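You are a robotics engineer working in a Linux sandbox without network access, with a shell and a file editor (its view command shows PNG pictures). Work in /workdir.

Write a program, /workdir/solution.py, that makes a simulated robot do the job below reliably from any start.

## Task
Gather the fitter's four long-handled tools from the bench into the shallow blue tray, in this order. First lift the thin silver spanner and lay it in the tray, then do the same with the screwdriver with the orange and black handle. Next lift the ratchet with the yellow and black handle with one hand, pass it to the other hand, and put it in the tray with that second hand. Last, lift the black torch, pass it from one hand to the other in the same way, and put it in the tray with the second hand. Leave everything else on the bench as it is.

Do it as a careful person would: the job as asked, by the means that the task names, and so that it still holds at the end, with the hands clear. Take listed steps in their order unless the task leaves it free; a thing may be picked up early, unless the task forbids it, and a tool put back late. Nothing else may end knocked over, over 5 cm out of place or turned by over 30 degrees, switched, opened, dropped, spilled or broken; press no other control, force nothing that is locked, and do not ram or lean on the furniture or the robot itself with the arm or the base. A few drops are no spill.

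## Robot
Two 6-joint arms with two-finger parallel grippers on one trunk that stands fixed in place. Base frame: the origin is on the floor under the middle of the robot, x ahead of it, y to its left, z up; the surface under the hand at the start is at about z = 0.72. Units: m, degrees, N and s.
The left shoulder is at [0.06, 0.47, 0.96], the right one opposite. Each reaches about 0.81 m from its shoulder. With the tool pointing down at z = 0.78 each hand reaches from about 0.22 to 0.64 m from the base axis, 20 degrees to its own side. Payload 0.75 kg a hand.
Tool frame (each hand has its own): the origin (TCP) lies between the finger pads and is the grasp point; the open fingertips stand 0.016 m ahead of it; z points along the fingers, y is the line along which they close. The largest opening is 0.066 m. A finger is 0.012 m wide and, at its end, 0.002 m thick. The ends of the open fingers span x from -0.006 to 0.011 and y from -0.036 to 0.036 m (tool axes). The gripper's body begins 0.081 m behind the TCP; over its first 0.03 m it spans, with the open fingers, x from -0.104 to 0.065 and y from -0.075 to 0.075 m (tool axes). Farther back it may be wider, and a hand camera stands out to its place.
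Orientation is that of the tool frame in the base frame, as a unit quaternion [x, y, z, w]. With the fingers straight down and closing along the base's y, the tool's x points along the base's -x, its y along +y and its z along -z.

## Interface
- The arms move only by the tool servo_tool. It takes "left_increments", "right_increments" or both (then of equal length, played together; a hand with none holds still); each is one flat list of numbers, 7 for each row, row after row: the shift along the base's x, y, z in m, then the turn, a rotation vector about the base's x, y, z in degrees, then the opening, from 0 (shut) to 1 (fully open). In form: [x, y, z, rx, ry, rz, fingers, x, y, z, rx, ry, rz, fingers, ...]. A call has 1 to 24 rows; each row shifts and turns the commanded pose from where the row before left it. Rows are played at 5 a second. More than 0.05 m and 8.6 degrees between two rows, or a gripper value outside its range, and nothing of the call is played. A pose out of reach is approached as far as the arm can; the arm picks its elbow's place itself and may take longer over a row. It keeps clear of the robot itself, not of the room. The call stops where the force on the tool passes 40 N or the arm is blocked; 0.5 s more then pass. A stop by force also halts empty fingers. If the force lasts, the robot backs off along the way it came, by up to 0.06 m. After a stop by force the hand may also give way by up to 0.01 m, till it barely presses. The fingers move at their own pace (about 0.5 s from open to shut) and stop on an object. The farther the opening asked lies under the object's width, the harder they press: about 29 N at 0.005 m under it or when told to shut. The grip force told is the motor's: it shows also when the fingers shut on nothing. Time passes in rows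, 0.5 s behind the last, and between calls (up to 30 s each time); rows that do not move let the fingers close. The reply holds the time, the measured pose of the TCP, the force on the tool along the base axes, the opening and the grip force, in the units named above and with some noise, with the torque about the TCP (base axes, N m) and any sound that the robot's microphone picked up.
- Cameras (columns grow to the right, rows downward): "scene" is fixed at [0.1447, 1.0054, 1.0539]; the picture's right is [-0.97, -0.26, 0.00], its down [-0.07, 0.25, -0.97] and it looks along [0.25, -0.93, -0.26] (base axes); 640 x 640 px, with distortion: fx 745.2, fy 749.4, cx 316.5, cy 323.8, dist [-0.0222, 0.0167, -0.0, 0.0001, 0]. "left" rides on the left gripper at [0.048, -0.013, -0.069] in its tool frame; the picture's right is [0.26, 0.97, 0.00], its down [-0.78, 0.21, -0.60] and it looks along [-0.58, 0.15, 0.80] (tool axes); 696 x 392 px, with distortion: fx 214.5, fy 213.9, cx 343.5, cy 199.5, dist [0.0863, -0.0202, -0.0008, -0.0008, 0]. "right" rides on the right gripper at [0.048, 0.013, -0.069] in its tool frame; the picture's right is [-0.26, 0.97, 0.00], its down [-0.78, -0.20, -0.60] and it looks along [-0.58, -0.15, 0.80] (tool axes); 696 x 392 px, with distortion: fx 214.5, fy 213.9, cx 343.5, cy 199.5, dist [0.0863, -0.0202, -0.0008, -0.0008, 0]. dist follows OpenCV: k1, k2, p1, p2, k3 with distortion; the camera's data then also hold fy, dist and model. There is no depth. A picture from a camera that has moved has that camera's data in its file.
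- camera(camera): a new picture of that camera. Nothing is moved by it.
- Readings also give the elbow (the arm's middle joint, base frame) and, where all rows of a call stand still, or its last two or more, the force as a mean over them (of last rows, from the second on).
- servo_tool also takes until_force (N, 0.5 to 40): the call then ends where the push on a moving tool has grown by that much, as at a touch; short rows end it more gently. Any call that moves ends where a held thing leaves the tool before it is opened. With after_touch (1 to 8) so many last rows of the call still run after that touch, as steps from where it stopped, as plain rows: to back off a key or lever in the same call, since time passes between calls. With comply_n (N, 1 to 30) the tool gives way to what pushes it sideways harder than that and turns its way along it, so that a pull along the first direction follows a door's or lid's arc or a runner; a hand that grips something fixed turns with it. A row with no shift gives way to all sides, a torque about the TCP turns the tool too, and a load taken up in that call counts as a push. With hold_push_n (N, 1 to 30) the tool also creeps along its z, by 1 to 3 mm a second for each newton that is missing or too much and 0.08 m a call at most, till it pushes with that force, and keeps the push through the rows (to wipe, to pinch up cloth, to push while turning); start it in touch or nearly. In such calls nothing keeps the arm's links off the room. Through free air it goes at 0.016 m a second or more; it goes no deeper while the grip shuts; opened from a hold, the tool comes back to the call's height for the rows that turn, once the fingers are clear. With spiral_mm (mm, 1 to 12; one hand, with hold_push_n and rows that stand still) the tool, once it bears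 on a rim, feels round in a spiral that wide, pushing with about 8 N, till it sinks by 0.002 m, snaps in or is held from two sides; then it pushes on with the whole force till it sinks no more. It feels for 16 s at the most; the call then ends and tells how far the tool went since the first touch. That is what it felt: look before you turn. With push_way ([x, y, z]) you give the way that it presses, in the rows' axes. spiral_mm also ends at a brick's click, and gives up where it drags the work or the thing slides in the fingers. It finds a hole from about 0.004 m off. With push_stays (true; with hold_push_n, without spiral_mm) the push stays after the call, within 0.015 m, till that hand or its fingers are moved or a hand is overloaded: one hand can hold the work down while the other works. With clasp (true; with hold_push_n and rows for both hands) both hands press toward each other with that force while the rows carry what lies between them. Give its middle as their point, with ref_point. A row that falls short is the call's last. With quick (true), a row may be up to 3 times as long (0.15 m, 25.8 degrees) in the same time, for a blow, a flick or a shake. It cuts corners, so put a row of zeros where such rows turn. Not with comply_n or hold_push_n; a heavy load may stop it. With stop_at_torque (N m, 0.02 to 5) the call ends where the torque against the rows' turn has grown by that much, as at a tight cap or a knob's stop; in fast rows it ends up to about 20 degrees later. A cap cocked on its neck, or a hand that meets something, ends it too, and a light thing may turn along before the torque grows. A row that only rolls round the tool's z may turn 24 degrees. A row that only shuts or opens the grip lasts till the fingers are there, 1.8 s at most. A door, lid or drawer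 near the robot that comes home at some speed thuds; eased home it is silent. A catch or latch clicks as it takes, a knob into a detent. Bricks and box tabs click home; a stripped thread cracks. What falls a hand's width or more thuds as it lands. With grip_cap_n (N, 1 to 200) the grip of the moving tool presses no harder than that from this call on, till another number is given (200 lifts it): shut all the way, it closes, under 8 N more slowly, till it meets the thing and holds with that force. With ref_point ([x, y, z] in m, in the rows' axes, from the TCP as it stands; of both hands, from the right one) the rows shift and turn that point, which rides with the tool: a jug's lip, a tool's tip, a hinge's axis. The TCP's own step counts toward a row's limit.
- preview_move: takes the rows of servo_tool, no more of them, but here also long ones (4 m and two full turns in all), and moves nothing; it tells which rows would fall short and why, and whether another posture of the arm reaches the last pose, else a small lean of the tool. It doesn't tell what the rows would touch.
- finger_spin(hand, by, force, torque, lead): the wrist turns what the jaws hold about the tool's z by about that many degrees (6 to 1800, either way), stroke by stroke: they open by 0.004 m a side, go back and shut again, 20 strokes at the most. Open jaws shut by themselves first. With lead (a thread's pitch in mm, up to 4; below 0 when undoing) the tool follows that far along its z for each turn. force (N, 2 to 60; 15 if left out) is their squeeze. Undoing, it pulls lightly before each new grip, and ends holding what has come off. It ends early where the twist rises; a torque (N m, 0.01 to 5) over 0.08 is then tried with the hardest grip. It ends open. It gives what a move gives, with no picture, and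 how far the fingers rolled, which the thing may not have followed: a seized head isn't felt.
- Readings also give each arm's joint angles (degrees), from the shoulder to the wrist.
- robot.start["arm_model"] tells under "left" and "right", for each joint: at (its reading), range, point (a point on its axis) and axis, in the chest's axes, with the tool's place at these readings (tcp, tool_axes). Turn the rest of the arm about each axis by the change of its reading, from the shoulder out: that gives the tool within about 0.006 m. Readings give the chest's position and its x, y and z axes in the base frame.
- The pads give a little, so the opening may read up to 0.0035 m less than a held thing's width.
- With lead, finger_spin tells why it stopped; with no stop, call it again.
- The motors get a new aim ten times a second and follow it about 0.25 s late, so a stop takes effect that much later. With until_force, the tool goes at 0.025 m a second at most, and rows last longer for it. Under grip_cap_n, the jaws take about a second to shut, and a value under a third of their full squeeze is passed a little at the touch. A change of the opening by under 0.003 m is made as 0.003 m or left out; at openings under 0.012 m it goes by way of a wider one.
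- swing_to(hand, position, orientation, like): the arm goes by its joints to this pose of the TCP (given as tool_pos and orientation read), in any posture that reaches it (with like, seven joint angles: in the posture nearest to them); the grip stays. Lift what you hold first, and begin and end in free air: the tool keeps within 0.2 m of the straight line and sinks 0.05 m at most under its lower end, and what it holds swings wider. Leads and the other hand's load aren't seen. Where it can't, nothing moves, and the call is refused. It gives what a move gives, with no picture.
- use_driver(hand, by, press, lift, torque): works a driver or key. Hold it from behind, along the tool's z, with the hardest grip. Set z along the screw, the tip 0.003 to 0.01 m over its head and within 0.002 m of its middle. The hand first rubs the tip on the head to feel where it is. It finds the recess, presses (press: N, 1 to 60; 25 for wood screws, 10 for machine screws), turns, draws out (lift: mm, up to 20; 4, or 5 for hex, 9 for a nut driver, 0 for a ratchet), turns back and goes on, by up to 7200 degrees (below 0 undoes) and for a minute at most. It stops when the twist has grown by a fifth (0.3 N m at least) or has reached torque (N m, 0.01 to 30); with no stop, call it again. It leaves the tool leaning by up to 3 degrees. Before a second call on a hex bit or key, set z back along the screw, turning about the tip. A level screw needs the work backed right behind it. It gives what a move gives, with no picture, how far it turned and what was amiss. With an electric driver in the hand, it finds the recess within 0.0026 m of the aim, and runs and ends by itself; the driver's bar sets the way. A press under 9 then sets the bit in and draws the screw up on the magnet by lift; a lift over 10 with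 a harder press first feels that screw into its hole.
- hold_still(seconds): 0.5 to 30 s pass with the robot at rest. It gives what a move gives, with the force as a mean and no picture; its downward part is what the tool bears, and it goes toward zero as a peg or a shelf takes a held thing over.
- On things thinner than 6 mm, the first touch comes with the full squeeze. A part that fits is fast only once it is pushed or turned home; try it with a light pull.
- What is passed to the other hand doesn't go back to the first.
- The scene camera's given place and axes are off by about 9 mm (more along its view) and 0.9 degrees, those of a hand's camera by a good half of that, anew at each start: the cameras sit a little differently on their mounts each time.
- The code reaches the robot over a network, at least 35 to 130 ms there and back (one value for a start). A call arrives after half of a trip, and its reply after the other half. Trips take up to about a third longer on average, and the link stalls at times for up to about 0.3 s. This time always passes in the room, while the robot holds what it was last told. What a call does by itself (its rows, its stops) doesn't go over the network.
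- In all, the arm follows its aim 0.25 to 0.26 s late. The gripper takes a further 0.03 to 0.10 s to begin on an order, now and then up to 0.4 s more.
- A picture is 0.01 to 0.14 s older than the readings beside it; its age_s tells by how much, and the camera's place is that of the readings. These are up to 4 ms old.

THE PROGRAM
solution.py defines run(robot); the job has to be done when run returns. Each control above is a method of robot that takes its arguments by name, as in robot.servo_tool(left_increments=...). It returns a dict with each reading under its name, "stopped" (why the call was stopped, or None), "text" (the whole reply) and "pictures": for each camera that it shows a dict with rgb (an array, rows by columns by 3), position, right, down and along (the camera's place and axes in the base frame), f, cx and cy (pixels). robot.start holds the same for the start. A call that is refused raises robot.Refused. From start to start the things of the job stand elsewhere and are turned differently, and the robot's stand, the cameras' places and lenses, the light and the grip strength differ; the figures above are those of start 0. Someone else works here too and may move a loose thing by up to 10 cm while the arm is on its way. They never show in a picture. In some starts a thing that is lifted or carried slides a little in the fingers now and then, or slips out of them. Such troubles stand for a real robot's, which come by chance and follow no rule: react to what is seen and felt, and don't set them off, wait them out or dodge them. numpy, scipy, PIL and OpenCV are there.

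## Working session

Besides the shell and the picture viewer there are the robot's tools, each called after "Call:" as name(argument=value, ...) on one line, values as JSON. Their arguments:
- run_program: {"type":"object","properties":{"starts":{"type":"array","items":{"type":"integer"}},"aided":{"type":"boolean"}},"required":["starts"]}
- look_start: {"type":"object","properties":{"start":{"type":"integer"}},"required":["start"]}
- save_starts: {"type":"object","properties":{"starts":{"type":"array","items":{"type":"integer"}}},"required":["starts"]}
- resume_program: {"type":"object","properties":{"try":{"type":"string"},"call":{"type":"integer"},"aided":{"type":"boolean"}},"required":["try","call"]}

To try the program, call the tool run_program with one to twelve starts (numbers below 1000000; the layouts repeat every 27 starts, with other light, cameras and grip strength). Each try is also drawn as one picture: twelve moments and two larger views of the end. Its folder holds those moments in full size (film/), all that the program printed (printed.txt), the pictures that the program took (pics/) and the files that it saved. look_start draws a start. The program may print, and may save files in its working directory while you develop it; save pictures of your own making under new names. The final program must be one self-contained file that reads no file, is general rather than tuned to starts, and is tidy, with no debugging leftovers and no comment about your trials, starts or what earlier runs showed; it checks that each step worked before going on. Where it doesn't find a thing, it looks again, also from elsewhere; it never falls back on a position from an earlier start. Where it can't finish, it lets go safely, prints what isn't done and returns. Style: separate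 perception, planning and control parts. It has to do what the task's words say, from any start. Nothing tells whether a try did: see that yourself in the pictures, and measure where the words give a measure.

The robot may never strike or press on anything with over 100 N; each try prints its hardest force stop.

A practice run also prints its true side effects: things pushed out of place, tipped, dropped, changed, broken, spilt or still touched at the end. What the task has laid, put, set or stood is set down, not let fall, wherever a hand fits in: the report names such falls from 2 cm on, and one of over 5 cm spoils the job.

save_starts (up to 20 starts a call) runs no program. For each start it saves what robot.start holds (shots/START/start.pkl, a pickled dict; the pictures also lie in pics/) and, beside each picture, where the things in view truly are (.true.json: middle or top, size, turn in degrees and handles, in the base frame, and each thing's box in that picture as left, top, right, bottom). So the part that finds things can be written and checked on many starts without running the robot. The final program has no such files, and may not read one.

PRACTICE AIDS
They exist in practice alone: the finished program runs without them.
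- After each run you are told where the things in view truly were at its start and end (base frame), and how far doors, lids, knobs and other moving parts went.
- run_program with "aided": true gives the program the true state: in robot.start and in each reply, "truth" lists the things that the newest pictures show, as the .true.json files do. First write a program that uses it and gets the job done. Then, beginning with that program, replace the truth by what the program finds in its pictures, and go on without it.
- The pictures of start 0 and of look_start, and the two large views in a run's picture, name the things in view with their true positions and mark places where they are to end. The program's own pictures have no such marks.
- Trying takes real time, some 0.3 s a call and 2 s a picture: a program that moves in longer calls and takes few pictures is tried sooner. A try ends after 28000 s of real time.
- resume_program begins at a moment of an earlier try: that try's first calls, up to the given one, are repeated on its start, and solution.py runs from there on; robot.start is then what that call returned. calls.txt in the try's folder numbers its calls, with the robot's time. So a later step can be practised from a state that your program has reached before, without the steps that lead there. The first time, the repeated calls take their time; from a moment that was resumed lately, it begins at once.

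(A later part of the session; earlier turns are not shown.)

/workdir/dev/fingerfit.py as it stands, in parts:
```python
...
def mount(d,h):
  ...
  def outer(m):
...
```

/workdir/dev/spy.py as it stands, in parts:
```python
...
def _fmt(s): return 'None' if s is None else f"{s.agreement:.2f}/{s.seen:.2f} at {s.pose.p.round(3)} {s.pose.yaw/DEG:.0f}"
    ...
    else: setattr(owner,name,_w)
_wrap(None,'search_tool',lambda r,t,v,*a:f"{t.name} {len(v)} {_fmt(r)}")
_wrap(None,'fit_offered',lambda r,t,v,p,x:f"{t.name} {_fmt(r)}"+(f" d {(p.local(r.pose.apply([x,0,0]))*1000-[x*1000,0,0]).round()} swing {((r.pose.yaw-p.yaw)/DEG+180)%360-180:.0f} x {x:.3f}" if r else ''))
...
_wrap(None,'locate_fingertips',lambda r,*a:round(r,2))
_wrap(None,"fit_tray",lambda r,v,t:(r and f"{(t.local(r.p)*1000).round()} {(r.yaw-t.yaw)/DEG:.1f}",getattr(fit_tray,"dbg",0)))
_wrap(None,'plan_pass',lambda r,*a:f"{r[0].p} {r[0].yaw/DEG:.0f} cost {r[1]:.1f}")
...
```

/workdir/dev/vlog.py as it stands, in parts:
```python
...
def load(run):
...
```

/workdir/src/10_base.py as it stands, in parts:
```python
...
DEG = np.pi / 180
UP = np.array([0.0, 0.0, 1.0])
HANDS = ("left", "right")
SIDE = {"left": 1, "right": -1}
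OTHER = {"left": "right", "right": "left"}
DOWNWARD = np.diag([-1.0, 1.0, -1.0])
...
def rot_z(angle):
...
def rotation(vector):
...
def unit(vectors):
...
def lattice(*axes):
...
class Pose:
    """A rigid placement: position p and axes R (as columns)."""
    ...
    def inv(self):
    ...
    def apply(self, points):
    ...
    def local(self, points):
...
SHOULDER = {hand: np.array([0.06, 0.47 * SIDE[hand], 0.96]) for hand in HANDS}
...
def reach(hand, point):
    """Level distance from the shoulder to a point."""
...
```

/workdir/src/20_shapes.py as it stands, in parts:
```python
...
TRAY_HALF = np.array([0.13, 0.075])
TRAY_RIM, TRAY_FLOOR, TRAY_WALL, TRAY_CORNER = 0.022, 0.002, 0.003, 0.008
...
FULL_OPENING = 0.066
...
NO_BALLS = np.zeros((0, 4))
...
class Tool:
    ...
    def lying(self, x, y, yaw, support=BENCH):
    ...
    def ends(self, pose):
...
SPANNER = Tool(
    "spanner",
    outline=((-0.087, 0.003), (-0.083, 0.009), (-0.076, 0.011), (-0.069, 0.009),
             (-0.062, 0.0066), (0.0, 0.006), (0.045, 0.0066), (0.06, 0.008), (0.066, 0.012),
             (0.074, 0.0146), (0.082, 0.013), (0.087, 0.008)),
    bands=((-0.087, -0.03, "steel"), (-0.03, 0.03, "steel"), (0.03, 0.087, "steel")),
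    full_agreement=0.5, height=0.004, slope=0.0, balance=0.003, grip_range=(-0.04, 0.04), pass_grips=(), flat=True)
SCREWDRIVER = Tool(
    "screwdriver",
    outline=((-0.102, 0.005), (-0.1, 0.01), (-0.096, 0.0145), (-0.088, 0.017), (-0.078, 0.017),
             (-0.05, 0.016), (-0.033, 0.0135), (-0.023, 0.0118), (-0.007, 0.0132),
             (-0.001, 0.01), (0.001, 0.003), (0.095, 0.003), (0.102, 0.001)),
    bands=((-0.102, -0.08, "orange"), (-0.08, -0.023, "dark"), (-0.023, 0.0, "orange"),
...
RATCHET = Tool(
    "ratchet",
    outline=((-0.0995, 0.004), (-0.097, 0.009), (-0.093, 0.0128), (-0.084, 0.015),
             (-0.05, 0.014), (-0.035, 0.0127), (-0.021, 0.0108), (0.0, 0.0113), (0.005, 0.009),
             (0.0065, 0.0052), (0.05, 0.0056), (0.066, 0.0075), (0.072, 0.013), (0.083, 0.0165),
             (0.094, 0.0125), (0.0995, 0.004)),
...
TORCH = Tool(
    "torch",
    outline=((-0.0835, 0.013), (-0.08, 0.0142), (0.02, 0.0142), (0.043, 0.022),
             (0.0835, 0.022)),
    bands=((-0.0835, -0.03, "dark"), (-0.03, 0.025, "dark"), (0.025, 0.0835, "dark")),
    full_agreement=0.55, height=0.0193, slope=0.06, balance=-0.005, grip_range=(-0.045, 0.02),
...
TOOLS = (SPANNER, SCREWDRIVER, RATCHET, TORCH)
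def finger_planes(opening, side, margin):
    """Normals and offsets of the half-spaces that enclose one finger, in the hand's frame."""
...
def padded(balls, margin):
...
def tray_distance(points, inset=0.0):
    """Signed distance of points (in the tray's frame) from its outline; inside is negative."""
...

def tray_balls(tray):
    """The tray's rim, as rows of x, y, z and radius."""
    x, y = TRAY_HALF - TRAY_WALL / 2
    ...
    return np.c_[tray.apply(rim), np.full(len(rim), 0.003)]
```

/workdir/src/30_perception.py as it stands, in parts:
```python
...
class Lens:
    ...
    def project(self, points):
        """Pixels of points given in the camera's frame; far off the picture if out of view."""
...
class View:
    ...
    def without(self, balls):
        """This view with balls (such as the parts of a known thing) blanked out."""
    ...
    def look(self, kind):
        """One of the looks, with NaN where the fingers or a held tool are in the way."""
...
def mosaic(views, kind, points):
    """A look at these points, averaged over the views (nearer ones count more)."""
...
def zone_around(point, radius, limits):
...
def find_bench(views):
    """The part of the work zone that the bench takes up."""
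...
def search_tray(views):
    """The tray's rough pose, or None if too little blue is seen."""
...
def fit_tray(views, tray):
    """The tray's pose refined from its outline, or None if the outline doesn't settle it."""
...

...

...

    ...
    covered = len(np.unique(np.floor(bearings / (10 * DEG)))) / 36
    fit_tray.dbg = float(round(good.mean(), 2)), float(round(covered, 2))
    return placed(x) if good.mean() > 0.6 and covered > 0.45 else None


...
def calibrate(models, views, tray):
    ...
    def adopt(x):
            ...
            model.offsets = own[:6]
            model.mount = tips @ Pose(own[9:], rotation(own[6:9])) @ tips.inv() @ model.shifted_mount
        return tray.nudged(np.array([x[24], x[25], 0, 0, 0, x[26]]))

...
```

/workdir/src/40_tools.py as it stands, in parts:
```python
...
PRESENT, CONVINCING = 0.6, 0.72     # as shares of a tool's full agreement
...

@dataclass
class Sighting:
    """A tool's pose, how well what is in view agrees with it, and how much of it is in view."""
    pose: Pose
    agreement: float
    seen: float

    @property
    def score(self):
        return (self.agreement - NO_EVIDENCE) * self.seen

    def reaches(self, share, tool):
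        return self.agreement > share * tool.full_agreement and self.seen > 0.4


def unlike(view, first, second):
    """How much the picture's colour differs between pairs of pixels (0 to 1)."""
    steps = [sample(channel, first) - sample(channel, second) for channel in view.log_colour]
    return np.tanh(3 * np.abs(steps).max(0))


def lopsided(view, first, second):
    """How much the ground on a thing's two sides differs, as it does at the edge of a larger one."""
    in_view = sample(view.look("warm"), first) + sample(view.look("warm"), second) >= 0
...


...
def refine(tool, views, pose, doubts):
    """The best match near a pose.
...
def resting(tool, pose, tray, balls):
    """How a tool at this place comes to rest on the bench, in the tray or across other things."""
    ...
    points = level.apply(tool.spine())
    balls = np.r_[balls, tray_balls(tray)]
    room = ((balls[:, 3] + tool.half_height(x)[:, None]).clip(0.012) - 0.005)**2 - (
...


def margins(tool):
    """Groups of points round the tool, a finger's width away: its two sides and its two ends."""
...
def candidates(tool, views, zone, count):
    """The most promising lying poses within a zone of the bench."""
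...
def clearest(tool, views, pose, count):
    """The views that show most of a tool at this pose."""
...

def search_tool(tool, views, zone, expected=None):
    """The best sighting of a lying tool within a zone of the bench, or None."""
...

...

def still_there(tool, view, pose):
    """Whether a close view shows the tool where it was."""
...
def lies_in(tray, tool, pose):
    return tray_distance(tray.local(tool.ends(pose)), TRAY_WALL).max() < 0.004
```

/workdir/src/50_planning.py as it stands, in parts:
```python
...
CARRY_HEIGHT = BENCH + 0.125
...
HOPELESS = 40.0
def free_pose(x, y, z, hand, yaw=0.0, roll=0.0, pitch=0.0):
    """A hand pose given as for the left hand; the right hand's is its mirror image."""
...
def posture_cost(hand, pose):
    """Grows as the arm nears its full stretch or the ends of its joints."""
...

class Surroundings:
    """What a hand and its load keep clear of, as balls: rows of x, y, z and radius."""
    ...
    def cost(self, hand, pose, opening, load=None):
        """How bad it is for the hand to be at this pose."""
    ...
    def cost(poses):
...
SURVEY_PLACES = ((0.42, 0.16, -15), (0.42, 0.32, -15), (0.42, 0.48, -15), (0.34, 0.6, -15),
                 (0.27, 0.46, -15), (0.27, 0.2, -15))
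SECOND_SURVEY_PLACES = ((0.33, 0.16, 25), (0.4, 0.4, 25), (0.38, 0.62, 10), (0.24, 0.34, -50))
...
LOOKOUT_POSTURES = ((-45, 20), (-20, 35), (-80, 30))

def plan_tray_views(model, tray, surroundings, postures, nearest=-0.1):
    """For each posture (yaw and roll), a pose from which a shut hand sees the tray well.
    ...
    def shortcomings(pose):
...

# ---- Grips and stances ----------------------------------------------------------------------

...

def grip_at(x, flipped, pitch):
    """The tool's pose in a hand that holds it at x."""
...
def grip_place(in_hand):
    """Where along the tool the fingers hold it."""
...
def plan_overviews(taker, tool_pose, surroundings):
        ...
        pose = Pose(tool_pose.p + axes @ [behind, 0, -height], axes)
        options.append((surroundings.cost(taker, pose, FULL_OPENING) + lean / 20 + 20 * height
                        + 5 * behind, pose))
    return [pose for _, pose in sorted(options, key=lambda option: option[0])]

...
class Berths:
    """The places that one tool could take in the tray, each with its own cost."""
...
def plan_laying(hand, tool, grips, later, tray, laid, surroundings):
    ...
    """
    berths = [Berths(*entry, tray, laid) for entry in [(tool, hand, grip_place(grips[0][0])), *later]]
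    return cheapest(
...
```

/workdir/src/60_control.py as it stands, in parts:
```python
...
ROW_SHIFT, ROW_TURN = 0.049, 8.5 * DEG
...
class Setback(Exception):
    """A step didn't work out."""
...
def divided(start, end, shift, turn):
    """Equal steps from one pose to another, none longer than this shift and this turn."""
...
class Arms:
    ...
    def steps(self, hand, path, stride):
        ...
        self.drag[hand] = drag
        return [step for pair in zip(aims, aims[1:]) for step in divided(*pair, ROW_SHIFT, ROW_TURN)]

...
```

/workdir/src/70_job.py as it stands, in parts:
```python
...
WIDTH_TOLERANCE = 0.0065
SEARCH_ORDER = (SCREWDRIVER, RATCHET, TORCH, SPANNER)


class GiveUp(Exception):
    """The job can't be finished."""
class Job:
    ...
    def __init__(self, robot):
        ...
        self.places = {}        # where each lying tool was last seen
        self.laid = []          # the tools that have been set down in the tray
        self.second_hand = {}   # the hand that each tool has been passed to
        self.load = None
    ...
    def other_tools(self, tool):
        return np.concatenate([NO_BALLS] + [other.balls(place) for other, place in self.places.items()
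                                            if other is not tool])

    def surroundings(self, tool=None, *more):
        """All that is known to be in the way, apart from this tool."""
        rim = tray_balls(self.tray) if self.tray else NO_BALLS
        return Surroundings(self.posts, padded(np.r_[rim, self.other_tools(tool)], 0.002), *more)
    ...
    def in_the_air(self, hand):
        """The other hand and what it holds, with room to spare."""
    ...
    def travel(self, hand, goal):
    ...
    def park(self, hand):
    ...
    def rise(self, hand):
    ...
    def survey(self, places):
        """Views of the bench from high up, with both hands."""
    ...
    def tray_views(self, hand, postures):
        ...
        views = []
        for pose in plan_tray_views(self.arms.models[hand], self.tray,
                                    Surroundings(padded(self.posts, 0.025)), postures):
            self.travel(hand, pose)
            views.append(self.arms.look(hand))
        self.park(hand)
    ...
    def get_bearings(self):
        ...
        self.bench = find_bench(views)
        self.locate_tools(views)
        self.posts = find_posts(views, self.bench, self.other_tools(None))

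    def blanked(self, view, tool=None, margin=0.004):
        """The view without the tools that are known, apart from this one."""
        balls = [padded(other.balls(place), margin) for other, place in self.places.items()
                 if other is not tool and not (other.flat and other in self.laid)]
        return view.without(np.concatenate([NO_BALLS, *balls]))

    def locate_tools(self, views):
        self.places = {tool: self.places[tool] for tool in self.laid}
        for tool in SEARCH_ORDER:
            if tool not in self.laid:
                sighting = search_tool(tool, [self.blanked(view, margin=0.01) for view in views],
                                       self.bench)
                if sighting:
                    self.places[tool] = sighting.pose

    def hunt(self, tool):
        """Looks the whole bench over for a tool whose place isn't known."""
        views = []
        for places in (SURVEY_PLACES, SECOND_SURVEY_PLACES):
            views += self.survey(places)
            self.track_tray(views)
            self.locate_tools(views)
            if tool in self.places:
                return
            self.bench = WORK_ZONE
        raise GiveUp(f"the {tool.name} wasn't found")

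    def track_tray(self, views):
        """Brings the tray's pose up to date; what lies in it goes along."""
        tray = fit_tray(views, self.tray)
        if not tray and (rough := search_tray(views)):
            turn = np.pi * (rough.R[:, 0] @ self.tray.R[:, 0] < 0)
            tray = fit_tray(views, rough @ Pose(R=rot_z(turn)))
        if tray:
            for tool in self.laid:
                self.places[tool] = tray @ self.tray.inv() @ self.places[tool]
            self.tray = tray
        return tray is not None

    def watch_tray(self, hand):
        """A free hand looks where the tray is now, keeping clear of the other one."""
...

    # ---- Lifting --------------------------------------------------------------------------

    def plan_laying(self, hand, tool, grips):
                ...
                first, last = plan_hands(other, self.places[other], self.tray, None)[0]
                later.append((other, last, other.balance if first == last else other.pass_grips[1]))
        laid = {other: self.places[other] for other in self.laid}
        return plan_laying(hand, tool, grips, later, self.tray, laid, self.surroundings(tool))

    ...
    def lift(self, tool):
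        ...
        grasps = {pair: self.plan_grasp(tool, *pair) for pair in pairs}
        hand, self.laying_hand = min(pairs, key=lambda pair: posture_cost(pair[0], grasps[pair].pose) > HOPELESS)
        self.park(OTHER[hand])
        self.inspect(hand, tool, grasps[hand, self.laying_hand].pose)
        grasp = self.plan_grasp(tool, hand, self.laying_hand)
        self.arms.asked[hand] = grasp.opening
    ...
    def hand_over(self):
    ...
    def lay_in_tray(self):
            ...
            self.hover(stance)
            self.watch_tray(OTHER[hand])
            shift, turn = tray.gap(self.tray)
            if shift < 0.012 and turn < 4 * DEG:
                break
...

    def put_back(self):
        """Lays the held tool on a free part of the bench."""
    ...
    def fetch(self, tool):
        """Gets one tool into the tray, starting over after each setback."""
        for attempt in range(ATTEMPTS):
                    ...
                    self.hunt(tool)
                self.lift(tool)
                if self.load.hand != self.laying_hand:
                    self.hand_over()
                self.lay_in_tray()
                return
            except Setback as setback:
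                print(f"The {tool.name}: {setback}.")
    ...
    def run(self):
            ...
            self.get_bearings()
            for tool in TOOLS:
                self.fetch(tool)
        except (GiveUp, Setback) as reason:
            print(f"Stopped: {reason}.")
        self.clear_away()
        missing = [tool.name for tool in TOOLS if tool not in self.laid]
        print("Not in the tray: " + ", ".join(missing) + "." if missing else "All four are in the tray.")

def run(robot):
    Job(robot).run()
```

```bash
cd /workdir && cp -r src src_bak5 && python3 - <<'E'
def edit(p,*pairs):
    s=open(p).read()
    for a,b in pairs:
        if isinstance(a,tuple):
            i=s.index(a[0]); j=s.index(a[1],i); s=s[:i]+b+s[j:]
        else:
            assert s.count(a)==1,(p,a,s.count(a)); s=s.replace(a,b)
    open(p,'w').write(s)

s=open('src/20_shapes.py').read()
s=s[:s.index('def tray_balls')]+'''def round_tray(tray, outset, height, radius):
    """Balls along the tray's outline, moved outwards by outset."""
    x, y = TRAY_HALF + outset
    ring = np.r_[lattice(np.linspace(-x, x, 27), [-y, y], [height]).reshape(-1, 3),
                 lattice([-x, x], np.linspace(-y, y, 16), [height]).reshape(-1, 3)]
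    return np.c_[tray.apply(ring), np.full(len(ring), radius)]


def tray_rim(tray):
    return round_tray(tray, -TRAY_WALL / 2, TRAY_RIM - 0.003, 0.003)


def tray_shadow(tray):
    return round_tray(tray, 0.006, 0.0, 0.009)
'''
open('src/20_shapes.py','w').write(s)
edit('src/20_shapes.py',
 ('''    full_agreement=0.5, height=0.004, slope=0.0, balance=0.003, grip_range=(-0.04, 0.04), pass_grips=(), flat=True)''',
  '''    full_agreement=0.5, height=0.004, slope=0.0, balance=0.003, grip_range=(-0.04, 0.04),
    pass_grips=(), flat=True)'''))

edit('src/30_perception.py',
 ("    fit_tray.dbg = float(round(good.mean(), 2)), float(round(covered, 2))\n",""))

edit('src/40_tools.py',
 ("tray_balls(tray)","tray_rim(tray)"),
 (("def search_tool(","def still_there"),'''def search_tool(tool, views, zone, expected=None, false_leads=()):
    """The best sighting of a lying tool within a zone of the bench.

    Places near the expected one are preferred, and so are any others to the false leads.
    """
    def surprise(point):
        if expected:
            return min(np.linalg.norm(point - expected.p), 0.15)
        return (max(min(reach(hand, point) for hand in HANDS) - 0.66, 0)
                + 0.1 * sum(np.linalg.norm(point - lead.p) < 0.04 for lead in false_leads))

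    def examined(guess):
        near = clearest(tool, views, guess, 2)
        sighting = refine(tool, near, guess, (0.006, 0.006, 4 * DEG))
        busy = mosaic(near, "busy", sighting.pose.apply(np.concatenate(margins(tool))))
        clutter = np.nan_to_num(busy, nan=0.3).mean()
        return sighting.score - clutter / 2 - surprise(sighting.pose.p), sighting

    def ranked(results):
        return [sighting for _, sighting in sorted(results, key=lambda result: -result[0])]

    guesses = candidates(tool, views, zone, 4 if expected else 10)
    results = [examined(guess) for guess in guesses + [expected] if guess]
    results += [examined(tool.lying(*sighting.pose.p[:2], sighting.pose.yaw + np.pi))
                for sighting in ranked(results)[:2]]
    return ranked(results)[0]


'''),
 ("    return tray_distance(tray.local(tool.ends(pose)), TRAY_WALL).max() < 0.004","    return tray_distance(tray.local(tool.ends(pose))).max() < 0.004"),
 ('''    """How much the ground on a thing's two sides differs, as it does at the edge of a larger one."""''',
  '''    """How much the ground differs on a thing's two sides, as at the edge of a larger thing."""'''))

edit('src/50_planning.py',
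 (("def plan_tray_views","# ---- Grips and stances"),'''def hidden_by(balls, eye, points):
    """For each point, whether one of the balls covers it as seen from the eye."""
    offsets = balls[:, :3] - eye
    along = offsets @ unit(points - eye).T
    return ((along > 0) & ((offsets**2).sum(1)[:, None] - along**2 < balls[:, 3:]**2)).any(0)


def plan_tray_views(model, tray, surroundings, postures, blocking=NO_BALLS, nearest=-0.1):
    """For each posture (yaw and roll), a pose from which a shut hand sees the tray well.

    The hand looks past the blocking balls, stays at least nearest to its own side of the
    middle, and stays high if it is far out.  Each pose comes with its shortcomings.
    """
    hand, lens = model.hand, model.lens
    outline = round_tray(tray, 0.0, 0.0, 0.0)[::3, :3]
    normals, offsets = finger_planes(0.0, 1, margin=0.003)

    def rated(pose):
        camera = pose @ model.mount
        pixels = lens.project(camera.local(outline))
        seen = ((pixels > 15) & (pixels < np.array(lens.size) - 15)).all(1)
        sight = model.mount.p + np.multiply.outer(np.arange(0.03, 0.11, 0.01),
                                                  unit(pose.local(outline) - model.mount.p))
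        sight[..., 1] = np.abs(sight[..., 1])
        seen &= ((sight @ normals.T - offsets).max(-1) > 0).all(0)
        seen &= ~hidden_by(blocking, camera.p, outline)
        return Stance(1.5 * (1 - seen.mean()) + np.linalg.norm(camera.p - tray.p), pose)

    places = [place for place in itertools.product(
        np.arange(0.26, 0.47, 0.05), np.arange(nearest, nearest + 0.41, 0.05), (0.89, 0.95, 1.01))
        if place[0] < 0.38 or place[2] > 1]
    stances = []
    for yaw, roll in postures:
        options = by_cost(rated(free_pose(*place, hand, yaw * DEG, roll * DEG, pitch * DEG))
                          for place in places for pitch in (0, 25))
        stances += itertools.islice(
            (option for option in options if surroundings.cost(hand, option.pose, 0.0) < 0.6), 1)
    return stances


def untwisted_yaw(hand, point):
    """The yaw of a hand that hangs over this point with its wrist unturned."""
    x, y, _ = SHOULDER[hand] - point
    return np.arctan2(y, x)


def plan_close_view(hand, place, yaw, surroundings):
    """A pose of about this yaw from which an open hand sees all of a lying tool."""
    upright = rot_z(yaw + np.pi) @ DOWNWARD
    outward = unit((place.p - SHOULDER[hand]) * [1, 1, 0])
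    options = []
    for lean, height, behind in itertools.product((0, 12, 24, 36), (0.115, 0.15, 0.19, 0.24),
                                                  (0.06, 0.09)):
        axes = rotation(np.cross(outward, UP) * lean * DEG) @ upright
        pose = Pose(place.p + axes @ [behind, 0, -height], axes)
        options.append(Stance(surroundings.cost(hand, pose, FULL_OPENING) + (lean / 20)**2
                              + 20 * height + 5 * behind, pose))
    return cheapest(options).pose


'''),
 (('''@dataclass
class Stance:''',"def grip_at("),''),
 ('''class Surroundings:''','''@dataclass
class Stance:
    """A pose of a hand and what speaks against it; at a tool, also the tool's place and grip."""
    cost: float
    pose: Pose = None
    place: Pose = None
    grip: Pose = None
    opening: float = 0.0


def by_cost(stances):
    return sorted(stances, key=lambda stance: stance.cost)


def cheapest(stances):
    return min(stances, key=lambda stance: stance.cost, default=Stance(np.inf))


def charged(stance, cost):
    return replace(stance, cost=stance.cost + cost)


class Surroundings:'''),
 ('''        options.append((surroundings.cost(taker, pose, FULL_OPENING) + lean / 20 + 20 * height
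                        + 5 * behind, pose))
    return [pose for _, pose in sorted(options, key=lambda option: option[0])]''',
  '''        options.append(Stance(surroundings.cost(taker, pose, FULL_OPENING) + lean / 20
                              + 20 * height + 5 * behind, pose))
    return [option.pose for option in by_cost(options)]'''),
 ('''    berths = [Berths(*entry, tray, laid) for entry in [(tool, hand, grip_place(grips[0][0])), *later]]''',
  '''    queue = [(tool, hand, grip_place(grips[0][0])), *later]
    berths = [Berths(*entry, tray, laid) for entry in queue]'''))

edit('src/60_control.py',
 ('''        return [step for pair in zip(aims, aims[1:]) for step in divided(*pair, ROW_SHIFT, ROW_TURN)]''',
  '''        return [step for start, end in zip(aims, aims[1:])
                for step in divided(start, end, ROW_SHIFT, ROW_TURN)]'''))

edit('src/70_job.py',
 ('''        self.laid = []          # the tools that have been set down in the tray
''','''        self.false_leads = {tool: [] for tool in TOOLS}
        self.laid = {}          # the tools set down in the tray, and whether they were seen there
'''),
 ('''        return np.concatenate([NO_BALLS] + [other.balls(place) for other, place in self.places.items()
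                                            if other is not tool])''',
  '''        balls = [other.balls(place) for other, place in self.places.items() if other is not tool]
        return np.concatenate([NO_BALLS, *balls])'''),
 ("tray_balls(self.tray)","tray_rim(self.tray)"),
 ('''        for pose in plan_tray_views(self.arms.models[hand], self.tray,
                                    Surroundings(padded(self.posts, 0.025)), postures):
            self.travel(hand, pose)
''','''        for stance in plan_tray_views(self.arms.models[hand], self.tray,
                                      Surroundings(padded(self.posts, 0.025)), postures):
            self.travel(hand, stance.pose)
'''),
 ("        self.locate_tools(views)\n        self.posts","        self.locate_tools(views, CONVINCING)\n        self.posts"),
 (("    def blanked(","    # ---- Lifting"),'''    def blanked(self, view, tool=None, margin=0.004):
        """The view without the tray's shadow and the known tools, apart from this one."""
        balls = [padded(other.balls(place), margin) for other, place in self.places.items()
                 if other is not tool and not (other.flat and other in self.laid)]
        return view.without(np.concatenate([tray_shadow(self.tray), *balls]))

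    def locate_tools(self, views, share):
        self.places = {tool: place for tool, place in self.places.items() if tool in self.laid}
        for tool in SEARCH_ORDER:
            if tool not in self.places:
                sighting = search_tool(tool, [self.blanked(view, margin=0.01) for view in views],
                                       self.bench, false_leads=self.false_leads[tool])
                if sighting.reaches(share, tool):
                    self.places[tool] = sighting.pose

    def hunt(self, tool):
        """Looks the whole bench over for a tool whose place isn't known."""
        views = []
        for places, share in ((SURVEY_PLACES, CONVINCING), (SECOND_SURVEY_PLACES, PRESENT)):
            views += self.survey(places)
            self.bench = find_bench(views)
            self.track_tray(views)
            self.locate_tools(views, share)
            if tool in self.places:
                return
        raise GiveUp(f"the {tool.name} wasn't found")

    def track_tray(self, views):
        """Brings the tray's pose up to date, if the views settle it; its contents go along."""
        tray = fit_tray(views, self.tray)
        if not tray and (rough := search_tray(views)):
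            turn = np.pi * (rough.R[:, 0] @ self.tray.R[:, 0] < 0)
            tray = fit_tray(views, rough @ Pose(R=rot_z(turn)))
        if tray:
            for tool in self.laid.keys() & self.places.keys():
                self.places[tool] = tray @ self.tray.inv() @ self.places[tool]
            self.tray = tray
        return tray is not None

    def watch_tray(self, hand):
        """A free hand looks where the tray is now, keeping clear of the other one."""
        other_hand = self.in_the_air(hand)
        nearest = max(SIDE[hand] * self.arms.pose(OTHER[hand]).p[1] + 0.15, -0.1)
        self.arms.asked[hand] = 0.0
        views = []
        for stance in by_cost(plan_tray_views(
                self.arms.models[hand], self.tray, self.surroundings(None, padded(other_hand, 0.03)),
                LOOKOUT_POSTURES, padded(other_hand, -0.01), nearest)):
            self.travel(hand, stance.pose)
            views.append(self.arms.look(hand).without(padded(other_hand, -0.01)))
            if self.track_tray(views):
                return

    def spot(self, tool, view):
        """A lying tool's sighting in a close view, near where it was last seen, or None."""
        view, expected = self.blanked(view, tool), self.places[tool]
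        sighting = search_tool(tool, [view], zone_around(expected.p, 0.18, self.bench), expected)
        for _ in range(2):
            place = resting(tool, sighting.pose, self.tray, self.other_tools(tool))
            sighting = refine(tool, [view], place, (0.004, 0.002, 1.5 * DEG))
        return sighting if sighting.reaches(CONVINCING, tool) else None

    def inspect(self, hand, tool, yaw):
        """Looks at a lying tool from close by, first with the hand at this yaw."""
        self.arms.asked[hand] = FULL_OPENING
        found = False
        for _ in range(3):
            expected = self.places[tool]
            self.travel(hand, plan_close_view(hand, expected, yaw, self.surroundings()))
            sighting = self.spot(tool, self.arms.look(hand))
            if not sighting:
                yaw += np.copysign(55 * DEG, np.sin(untwisted_yaw(hand, expected.p) - yaw))
                continue
            found, self.places[tool] = True, sighting.pose
            if np.linalg.norm(sighting.pose.p - expected.p) < 0.02 and sighting.seen > 0.65:
                break
        if not found:
            self.false_leads[tool].append(self.places.pop(tool))
            raise Setback("it isn't where it was expected")

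'''),
 ('''                later.append((other, last, other.balance if first == last else other.pass_grips[1]))
        laid = {other: self.places[other] for other in self.laid}
''','''                x = other.balance if first == last else other.pass_grips[1]
                later.append((other, last, x))
        laid = {other: place for other, place in self.places.items() if other in self.laid}
'''),
 ('''        hand, self.laying_hand = min(pairs, key=lambda pair: posture_cost(pair[0], grasps[pair].pose) > HOPELESS)
''','''        hand, self.laying_hand = min(
            pairs, key=lambda pair: posture_cost(pair[0], grasps[pair].pose) > HOPELESS)
'''),
 ("grasps[hand, self.laying_hand].pose)\n","grasps[hand, self.laying_hand].pose.yaw)\n"),
 (('''        self.watch_tray(OTHER[hand])
        self.park(OTHER[hand])
        self.inspect(hand''',"    def put_back"),'''        self.laid[tool] = False

    def check_laid(self, tool):
        """Makes sure that a tool that has been set down lies in the tray."""
        hand = min(HANDS, key=lambda hand: reach(hand, self.tray.p))
        if self.arms.pose(OTHER[hand]).p[2] < CARRY_HEIGHT:
            self.rise(OTHER[hand])
        self.park(OTHER[hand])
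        if not self.laid[tool]:
            self.watch_tray(hand)
        place = self.places[tool]
        twisted = np.cos(place.yaw - untwisted_yaw(hand, place.p)) < 0
        self.inspect(hand, tool, place.yaw + np.pi * twisted)
        if not lies_in(self.tray, tool, self.places[tool]):
            del self.laid[tool]
            raise Setback("it doesn't lie wholly in the tray")
        self.laid[tool] = True

'''),
 ('''                self.lift(tool)
                if self.load.hand != self.laying_hand:
                    self.hand_over()
                self.lay_in_tray()
                return
''','''                if tool not in self.laid:
                    self.lift(tool)
                    if self.load.hand != self.laying_hand:
                        self.hand_over()
                    self.lay_in_tray()
                self.check_laid(tool)
                return
'''),
 ('''        """Gets one tool into the tray, starting over after each setback."""''',
  '''        """Sees to it that a tool lies in the tray, starting over after each setback."""'''),
 ('''            for tool in TOOLS:
                self.fetch(tool)
        except''','''            for tool in TOOLS + RECHECKED:
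                self.fetch(tool)
        except'''),
 (('''        missing = [tool.name''',"def run(robot)"),'''        missing = ", ".join(tool.name for tool in TOOLS if not self.laid.get(tool))
        print(f"Not seen to lie in the tray: {missing}." if missing else "All four are in the tray.")


'''),
 ('''SEARCH_ORDER = (SCREWDRIVER, RATCHET, TORCH, SPANNER)
''','''SEARCH_ORDER = (SCREWDRIVER, RATCHET, TORCH, SPANNER)
RECHECKED = (SCREWDRIVER, RATCHET)      # the later tools could push these over the rim
'''))
edit('dev/spy.py',
 ('''getattr(fit_tray,"dbg",0)''','len(v)'),
 ('''lambda r,t,v,*a:f"{t.name} {len(v)} {_fmt(r)}"''','''lambda r,t,v,*a:f"{t.name} {len(v)} {_fmt(r)}"'''))
E
./build.sh; grep -n "tray_balls" dev/*.py | head -3; awk 'length>100{print FILENAME": "FNR": "length}' src/*.py
```

```text
dev/ttray.py:3:    P=v.pixels(tray_balls(t)[:,:3]+[0,0,.003])
src/30_perception.py: 445: 101
src/70_job.py: 172: 101
src/70_job.py: 266: 102
src/70_job.py: 434: 101
```

```bash
cd /workdir && cat > dev/ed.py <<'E'
def edit(p,*pairs):
    p='/workdir/'+p; s=open(p).read()
    for a,b in pairs:
        if isinstance(a,tuple):
            i=s.index(a[0]); j=s.index(a[1],i); s=s[:i]+b+s[j:]
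        else:
            assert s.count(a)==1,(p,a,s.count(a)); s=s.replace(a,b)
    open(p,'w').write(s)
E
cd dev && python3 - <<'E'
from ed import edit
edit('src/30_perception.py',
 ('''            model.mount = tips @ Pose(own[9:], rotation(own[6:9])) @ tips.inv() @ model.shifted_mount
''','''            tilt = Pose(own[9:], rotation(own[6:9]))
            model.mount = tips @ tilt @ tips.inv() @ model.shifted_mount
'''))
edit('src/40_tools.py',(".max() < 0.004",".max() < 0.005"))
edit('src/50_planning.py',
 ('''def plan_close_view(''','''def lined_up(yaw, place):
    """The yaw nearest to this one that runs along a lying tool."""
    return yaw + (place.yaw - yaw + np.pi / 2) % np.pi - np.pi / 2


def plan_close_view('''))
edit('src/70_job.py',
 (('''        self.arms.asked[hand] = 0.0
        views = []
        for stance in by_cost(''',"    # ---- Lifting"),'''        around = self.surroundings(None, padded(other_hand, 0.03))
        blocking = padded(other_hand, -0.01)
        self.arms.asked[hand] = 0.0
        views = []
        for stance in by_cost(plan_tray_views(self.arms.models[hand], self.tray, around,
                                              LOOKOUT_POSTURES, blocking, nearest)):
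            self.travel(hand, stance.pose)
            views.append(self.arms.look(hand).without(blocking))
            if self.track_tray(views):
                return

    def spot(self, tool, view):
        """A lying tool's sighting in a close view, near where it was last seen, or None."""
        view, expected = self.blanked(view, tool), self.places[tool]
        level = search_tool(tool, [view], zone_around(expected.p, 0.18, self.bench), expected)
        sighting = level
        for _ in range(2):
            place = resting(tool, sighting.pose, self.tray, self.other_tools(tool))
            sighting = refine(tool, [view], place, (0.004, 0.002, 1.5 * DEG))
        if level.reaches(CONVINCING, tool) or sighting.reaches(CONVINCING, tool):
            return sighting
        return None

    def inspect(self, hand, tool, yaw, enough):
        """Looks at a lying tool from close by, until a view shows enough of it.

        The hand begins at this yaw, and turns to look again where it doesn't find the tool.
        """
        self.arms.asked[hand] = FULL_OPENING
        found = False
        for _ in range(3):
            expected = self.places[tool]
            self.travel(hand, plan_close_view(hand, expected, yaw, self.surroundings()))
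            sighting = self.spot(tool, self.arms.look(hand))
            if not sighting:
                yaw += np.copysign(55 * DEG, np.sin(untwisted_yaw(hand, expected.p) - yaw))
                continue
            found, self.places[tool], yaw = True, sighting.pose, lined_up(yaw, sighting.pose)
            if np.linalg.norm(sighting.pose.p - expected.p) < 0.02 and sighting.seen > enough:
                break
        if not found:
            self.false_leads[tool].append(self.places.pop(tool))
            raise Setback("it isn't where it was expected")

'''),
 ("grasps[hand, self.laying_hand].pose.yaw)\n","grasps[hand, self.laying_hand].pose.yaw, enough=0.8)\n"),
 ('''        self.laid[tool] = False
''','''        self.laid[tool] = False
        self.rise(hand)
'''),
 ('''        if self.arms.pose(OTHER[hand]).p[2] < CARRY_HEIGHT:
            self.rise(OTHER[hand])
''',''),
 ('''        twisted = np.cos(place.yaw - untwisted_yaw(hand, place.p)) < 0
        self.inspect(hand, tool, place.yaw + np.pi * twisted)
''','''        self.inspect(hand, tool, lined_up(untwisted_yaw(hand, place.p), place), enough=0.55)
'''),
 ('''        print(f"Not seen to lie in the tray: {missing}." if missing else "All four are in the tray.")''',
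  '''        print(f"Not seen in the tray: {missing}." if missing else "All four lie in the tray.")'''))
E
cd ..; sed -i 's/tray_balls/tray_rim/' dev/ttray.py; ./build.sh dev/spy.py;  awk 'length>100{print FILENAME": "FNR": "length}' src/*.py; cat dev/servo.py; cd dev; python3 servo.py 015_start60 right 0 80 | head -40
```

```text
src/70_job.py: 273: 102
from logs import *
from solution import *
def told(r,h): return Pose(r[h+'_tool_pos'],quaternion_matrix(r[h+'_orientation']))
def trace(run):
    """per call and hand: commanded joints per row, measured joints after"""
    D=pickle.load(open(f'/workdir/runs/{run}/log.pkl','rb')); st=D['start']; cmd={h:told(st,h) for h in HANDS}; out=[]; prev=st
    for i,e in enumerate(D['log']):
        if e['tag']!='call': continue
        r=e['reading']
        for h in HANDS:
            k=e['kw'].get(h+'_increments'); rows=[]
            if k is not None:
                for row in np.reshape(k,(-1,7)): cmd[h]=cmd[h].nudged(row[:6]*[1,1,1,DEG,DEG,DEG]); rows.append(cmd[h])
                out.append(dict(run=run,i=i,h=h,rows=rows,m=told(r,h),m0=told(prev,h),q=joints_of(h,r),stopped=r['stopped'],kw={a:b for a,b in e['kw'].items() if 'incr' not in a},where=e['where'],F=r[h+'_force'],text=r['text'],open=r[h+'_opening']))
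                if r['stopped'] or 'hold_push_n' in e['kw']: cmd[h]=told(r,h)
        prev=r
    return out
if __name__=='__main__':
    for c in trace(sys.argv[1]):
        if c['h']==sys.argv[2] and int(sys.argv[3])<=c['i']<int(sys.argv[4]):
            h=c['h']; qc=inverse(h,c['rows'][-1]); qm=inverse(h,c['m']); q0=inverse(h,c['m0'])
            print(c['i'],c['where'][-2][:7],'dp',((c['rows'][-1].p-c['m'].p)*1000).round().astype(int),'dq',((qc-qm)/DEG).round(1),'mv',((qm-q0)/DEG).round().astype(int),list(c['kw']) or '',(c['stopped'] or '')[:10])
0 survey dp [-2 -3 13] dq [ 0.2 -2.1  0.9 -0.8 -0.7 -0.2] mv [-16 -13   6   0   6 -30]  
3 survey dp [-1 -2  0] dq [ 0.4 -1.1  1.5 -1.  -1.5  0.4] mv [-18 -19  27   0  -7 -19]  
6 survey dp [-6 -2  0] dq [ 0.3 -2.3  2.7 -1.3 -2.1  0.3] mv [-24  -4   6   0  -2 -24]  
9 survey dp [-6 -1 -4] dq [ 0.5 -2.   2.8 -1.6 -2.6  0.5] mv [-24 -11  12   0  -1 -24]  
12 survey dp [-1  0 -7] dq [ 1.5 -0.5  1.8 -1.6 -1.6  1.5] mv [ 28 -19  17  -1   3  28]  
15 survey dp [ 1  4 -7] dq [ 0.5  1.1  0.  -0.6 -0.6  0.5] mv [ 49  26 -24   0  -2  50]  
18 travel dp [-1 -1 -8] dq [ 1.  -0.2  1.7 -1.3 -1.9  1.2] mv [-34 -22  30   0  -7 -39]  
32 travel dp [-1  0 -7] dq [ 0.6 -0.3  1.8 -1.1 -1.5  0.4] mv [ 49  59 -77  -1  17  13]  
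34 travel dp [  0   1 -10] dq [-0.   1.2  0.4  0.3 -0.2 -0.8] mv [-54 -11  27  36  -5  42]  
36 travel dp [ 0  0 -4] dq [-0.8  0.1  1.7  3.4 -1.9 -4.2] mv [  2 -25  54   4 -39  87]  
37 travel dp [ 0  0 -6] dq [-0.8  0.1  2.3  4.2 -2.8 -5.4] mv [ 1 -2  5  0 -4 14]  
39 travel dp [ 2  2 -8] dq [-0.   1.9 -0.6  0.8  0.3 -2.2] mv [ -1  20 -31  15  25 -99]  
40 travel dp [ 1  2 -7] dq [ 0.3  0.9 -0.7 -1.  -0.1 -1.5] mv [  2  20 -34  10  20 -67]  
42 travel dp [-2  1 13] dq [ 0.7 -2.2  0.4 -1.4 -1.  -1.1] mv [  4  -2 -14 -33  10   4]  
44 travel dp [-2 -2 -7] dq [ 1.1 -0.6  1.9 -1.5 -1.8  1.6] mv [ -3 -58  68 -32 -23   5]  
45 travel dp [  4   5 -13] dq [ 0.4  3.1 -1.  -0.5 -1.6  0.9] mv [ 21  31   2  -1 -33  53]  
47 travel dp [  5   1 -12] dq [-0.1  2.6 -1.1 -0.5 -1.3  0.3] mv [-8 13 -7  1 -7 -6]  
49 lift dp [ -1   0 -17] dq [ 0.3  3.4 -1.2 -1.1 -0.8  1.3] mv [-1  5  1  1 -7 -2]  
50 lift dp [  4   4 -13] dq [ 0.5  2.9 -2.  -0.9 -0.4  0.9] mv [ 0  4  0 -1 -2  1] ['until_force'] 
51 lift dp [9 6 1] dq [ 0.2  0.6 -1.7 -0.6  0.   0.4] mv [0 0 0 0 0 0] ['until_force'] 
52 lift dp [7 3 0] dq [ 0.   0.5 -1.3 -0.5  0.3  0.1] mv [0 0 0 0 0 0] ['until_force'] 
53 lift dp [5 3 0] dq [ 0.1  0.6 -1.4 -0.4  0.7  0.2] mv [0 0 0 0 0 0] ['hold_push_n'] 
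55 shut_on dp [0 0 0] dq [ 0.1  0.  -0.  -0.2  0.1  0.5] mv [ 0  0  0  0  0 -1]  
56 rise dp [5 4 8] dq [ 0.4 -0.9 -0.7 -0.5  0.2  1.2] mv [  0 -16  -1   0  18  -1]  
57 travel dp [-4  1 -1] dq [-0.1 -0.8  1.6  1.4 -1.5 -0.3] mv [ 29  32 -57  -1  26  82]  
58 hover dp [-3 -2 -5] dq [-0.5 -0.1  1.4  2.  -1.2 -1. ] mv [ 0  4  6  0 -9  0]  
65 lay_in_ dp [-1  3  0] dq [-0.4 -0.2  0.3  1.8 -0.9 -1. ] mv [ 0  0 -1  0  0  0]  
66 lower dp [-1  0 -4] dq [-0.4  0.1  0.5  1.5 -1.  -0.7] mv [ 0  3  0  0 -3 -1]  
67 lower dp [-3 -3 -8] dq [-0.3  0.4  1.   1.4 -1.  -0.6] mv [ 0  2  0  0 -2  0] ['until_force'] 
68 lower dp [ -5  -5 -10] dq [-0.4  0.5  1.2  1.6 -0.9 -0.9] mv [0 0 0 0 0 0] ['until_force'] 
69 lower dp [-4 -3 -7] dq [-0.3  0.2  1.2  1.6 -1.1 -0.9] mv [0 0 0 0 0 0]  
70 withdra dp [ 2  8 24] dq [-0.2 -3.   0.9  1.5 -1.3 -0.5] mv [ 0 -5  0  0  6  0]  
78 travel dp [-5  1 -1] dq [-0.1 -0.9  1.9  1.5 -1.5  0.2] mv [  5   5 -20   1  14   4]  
```

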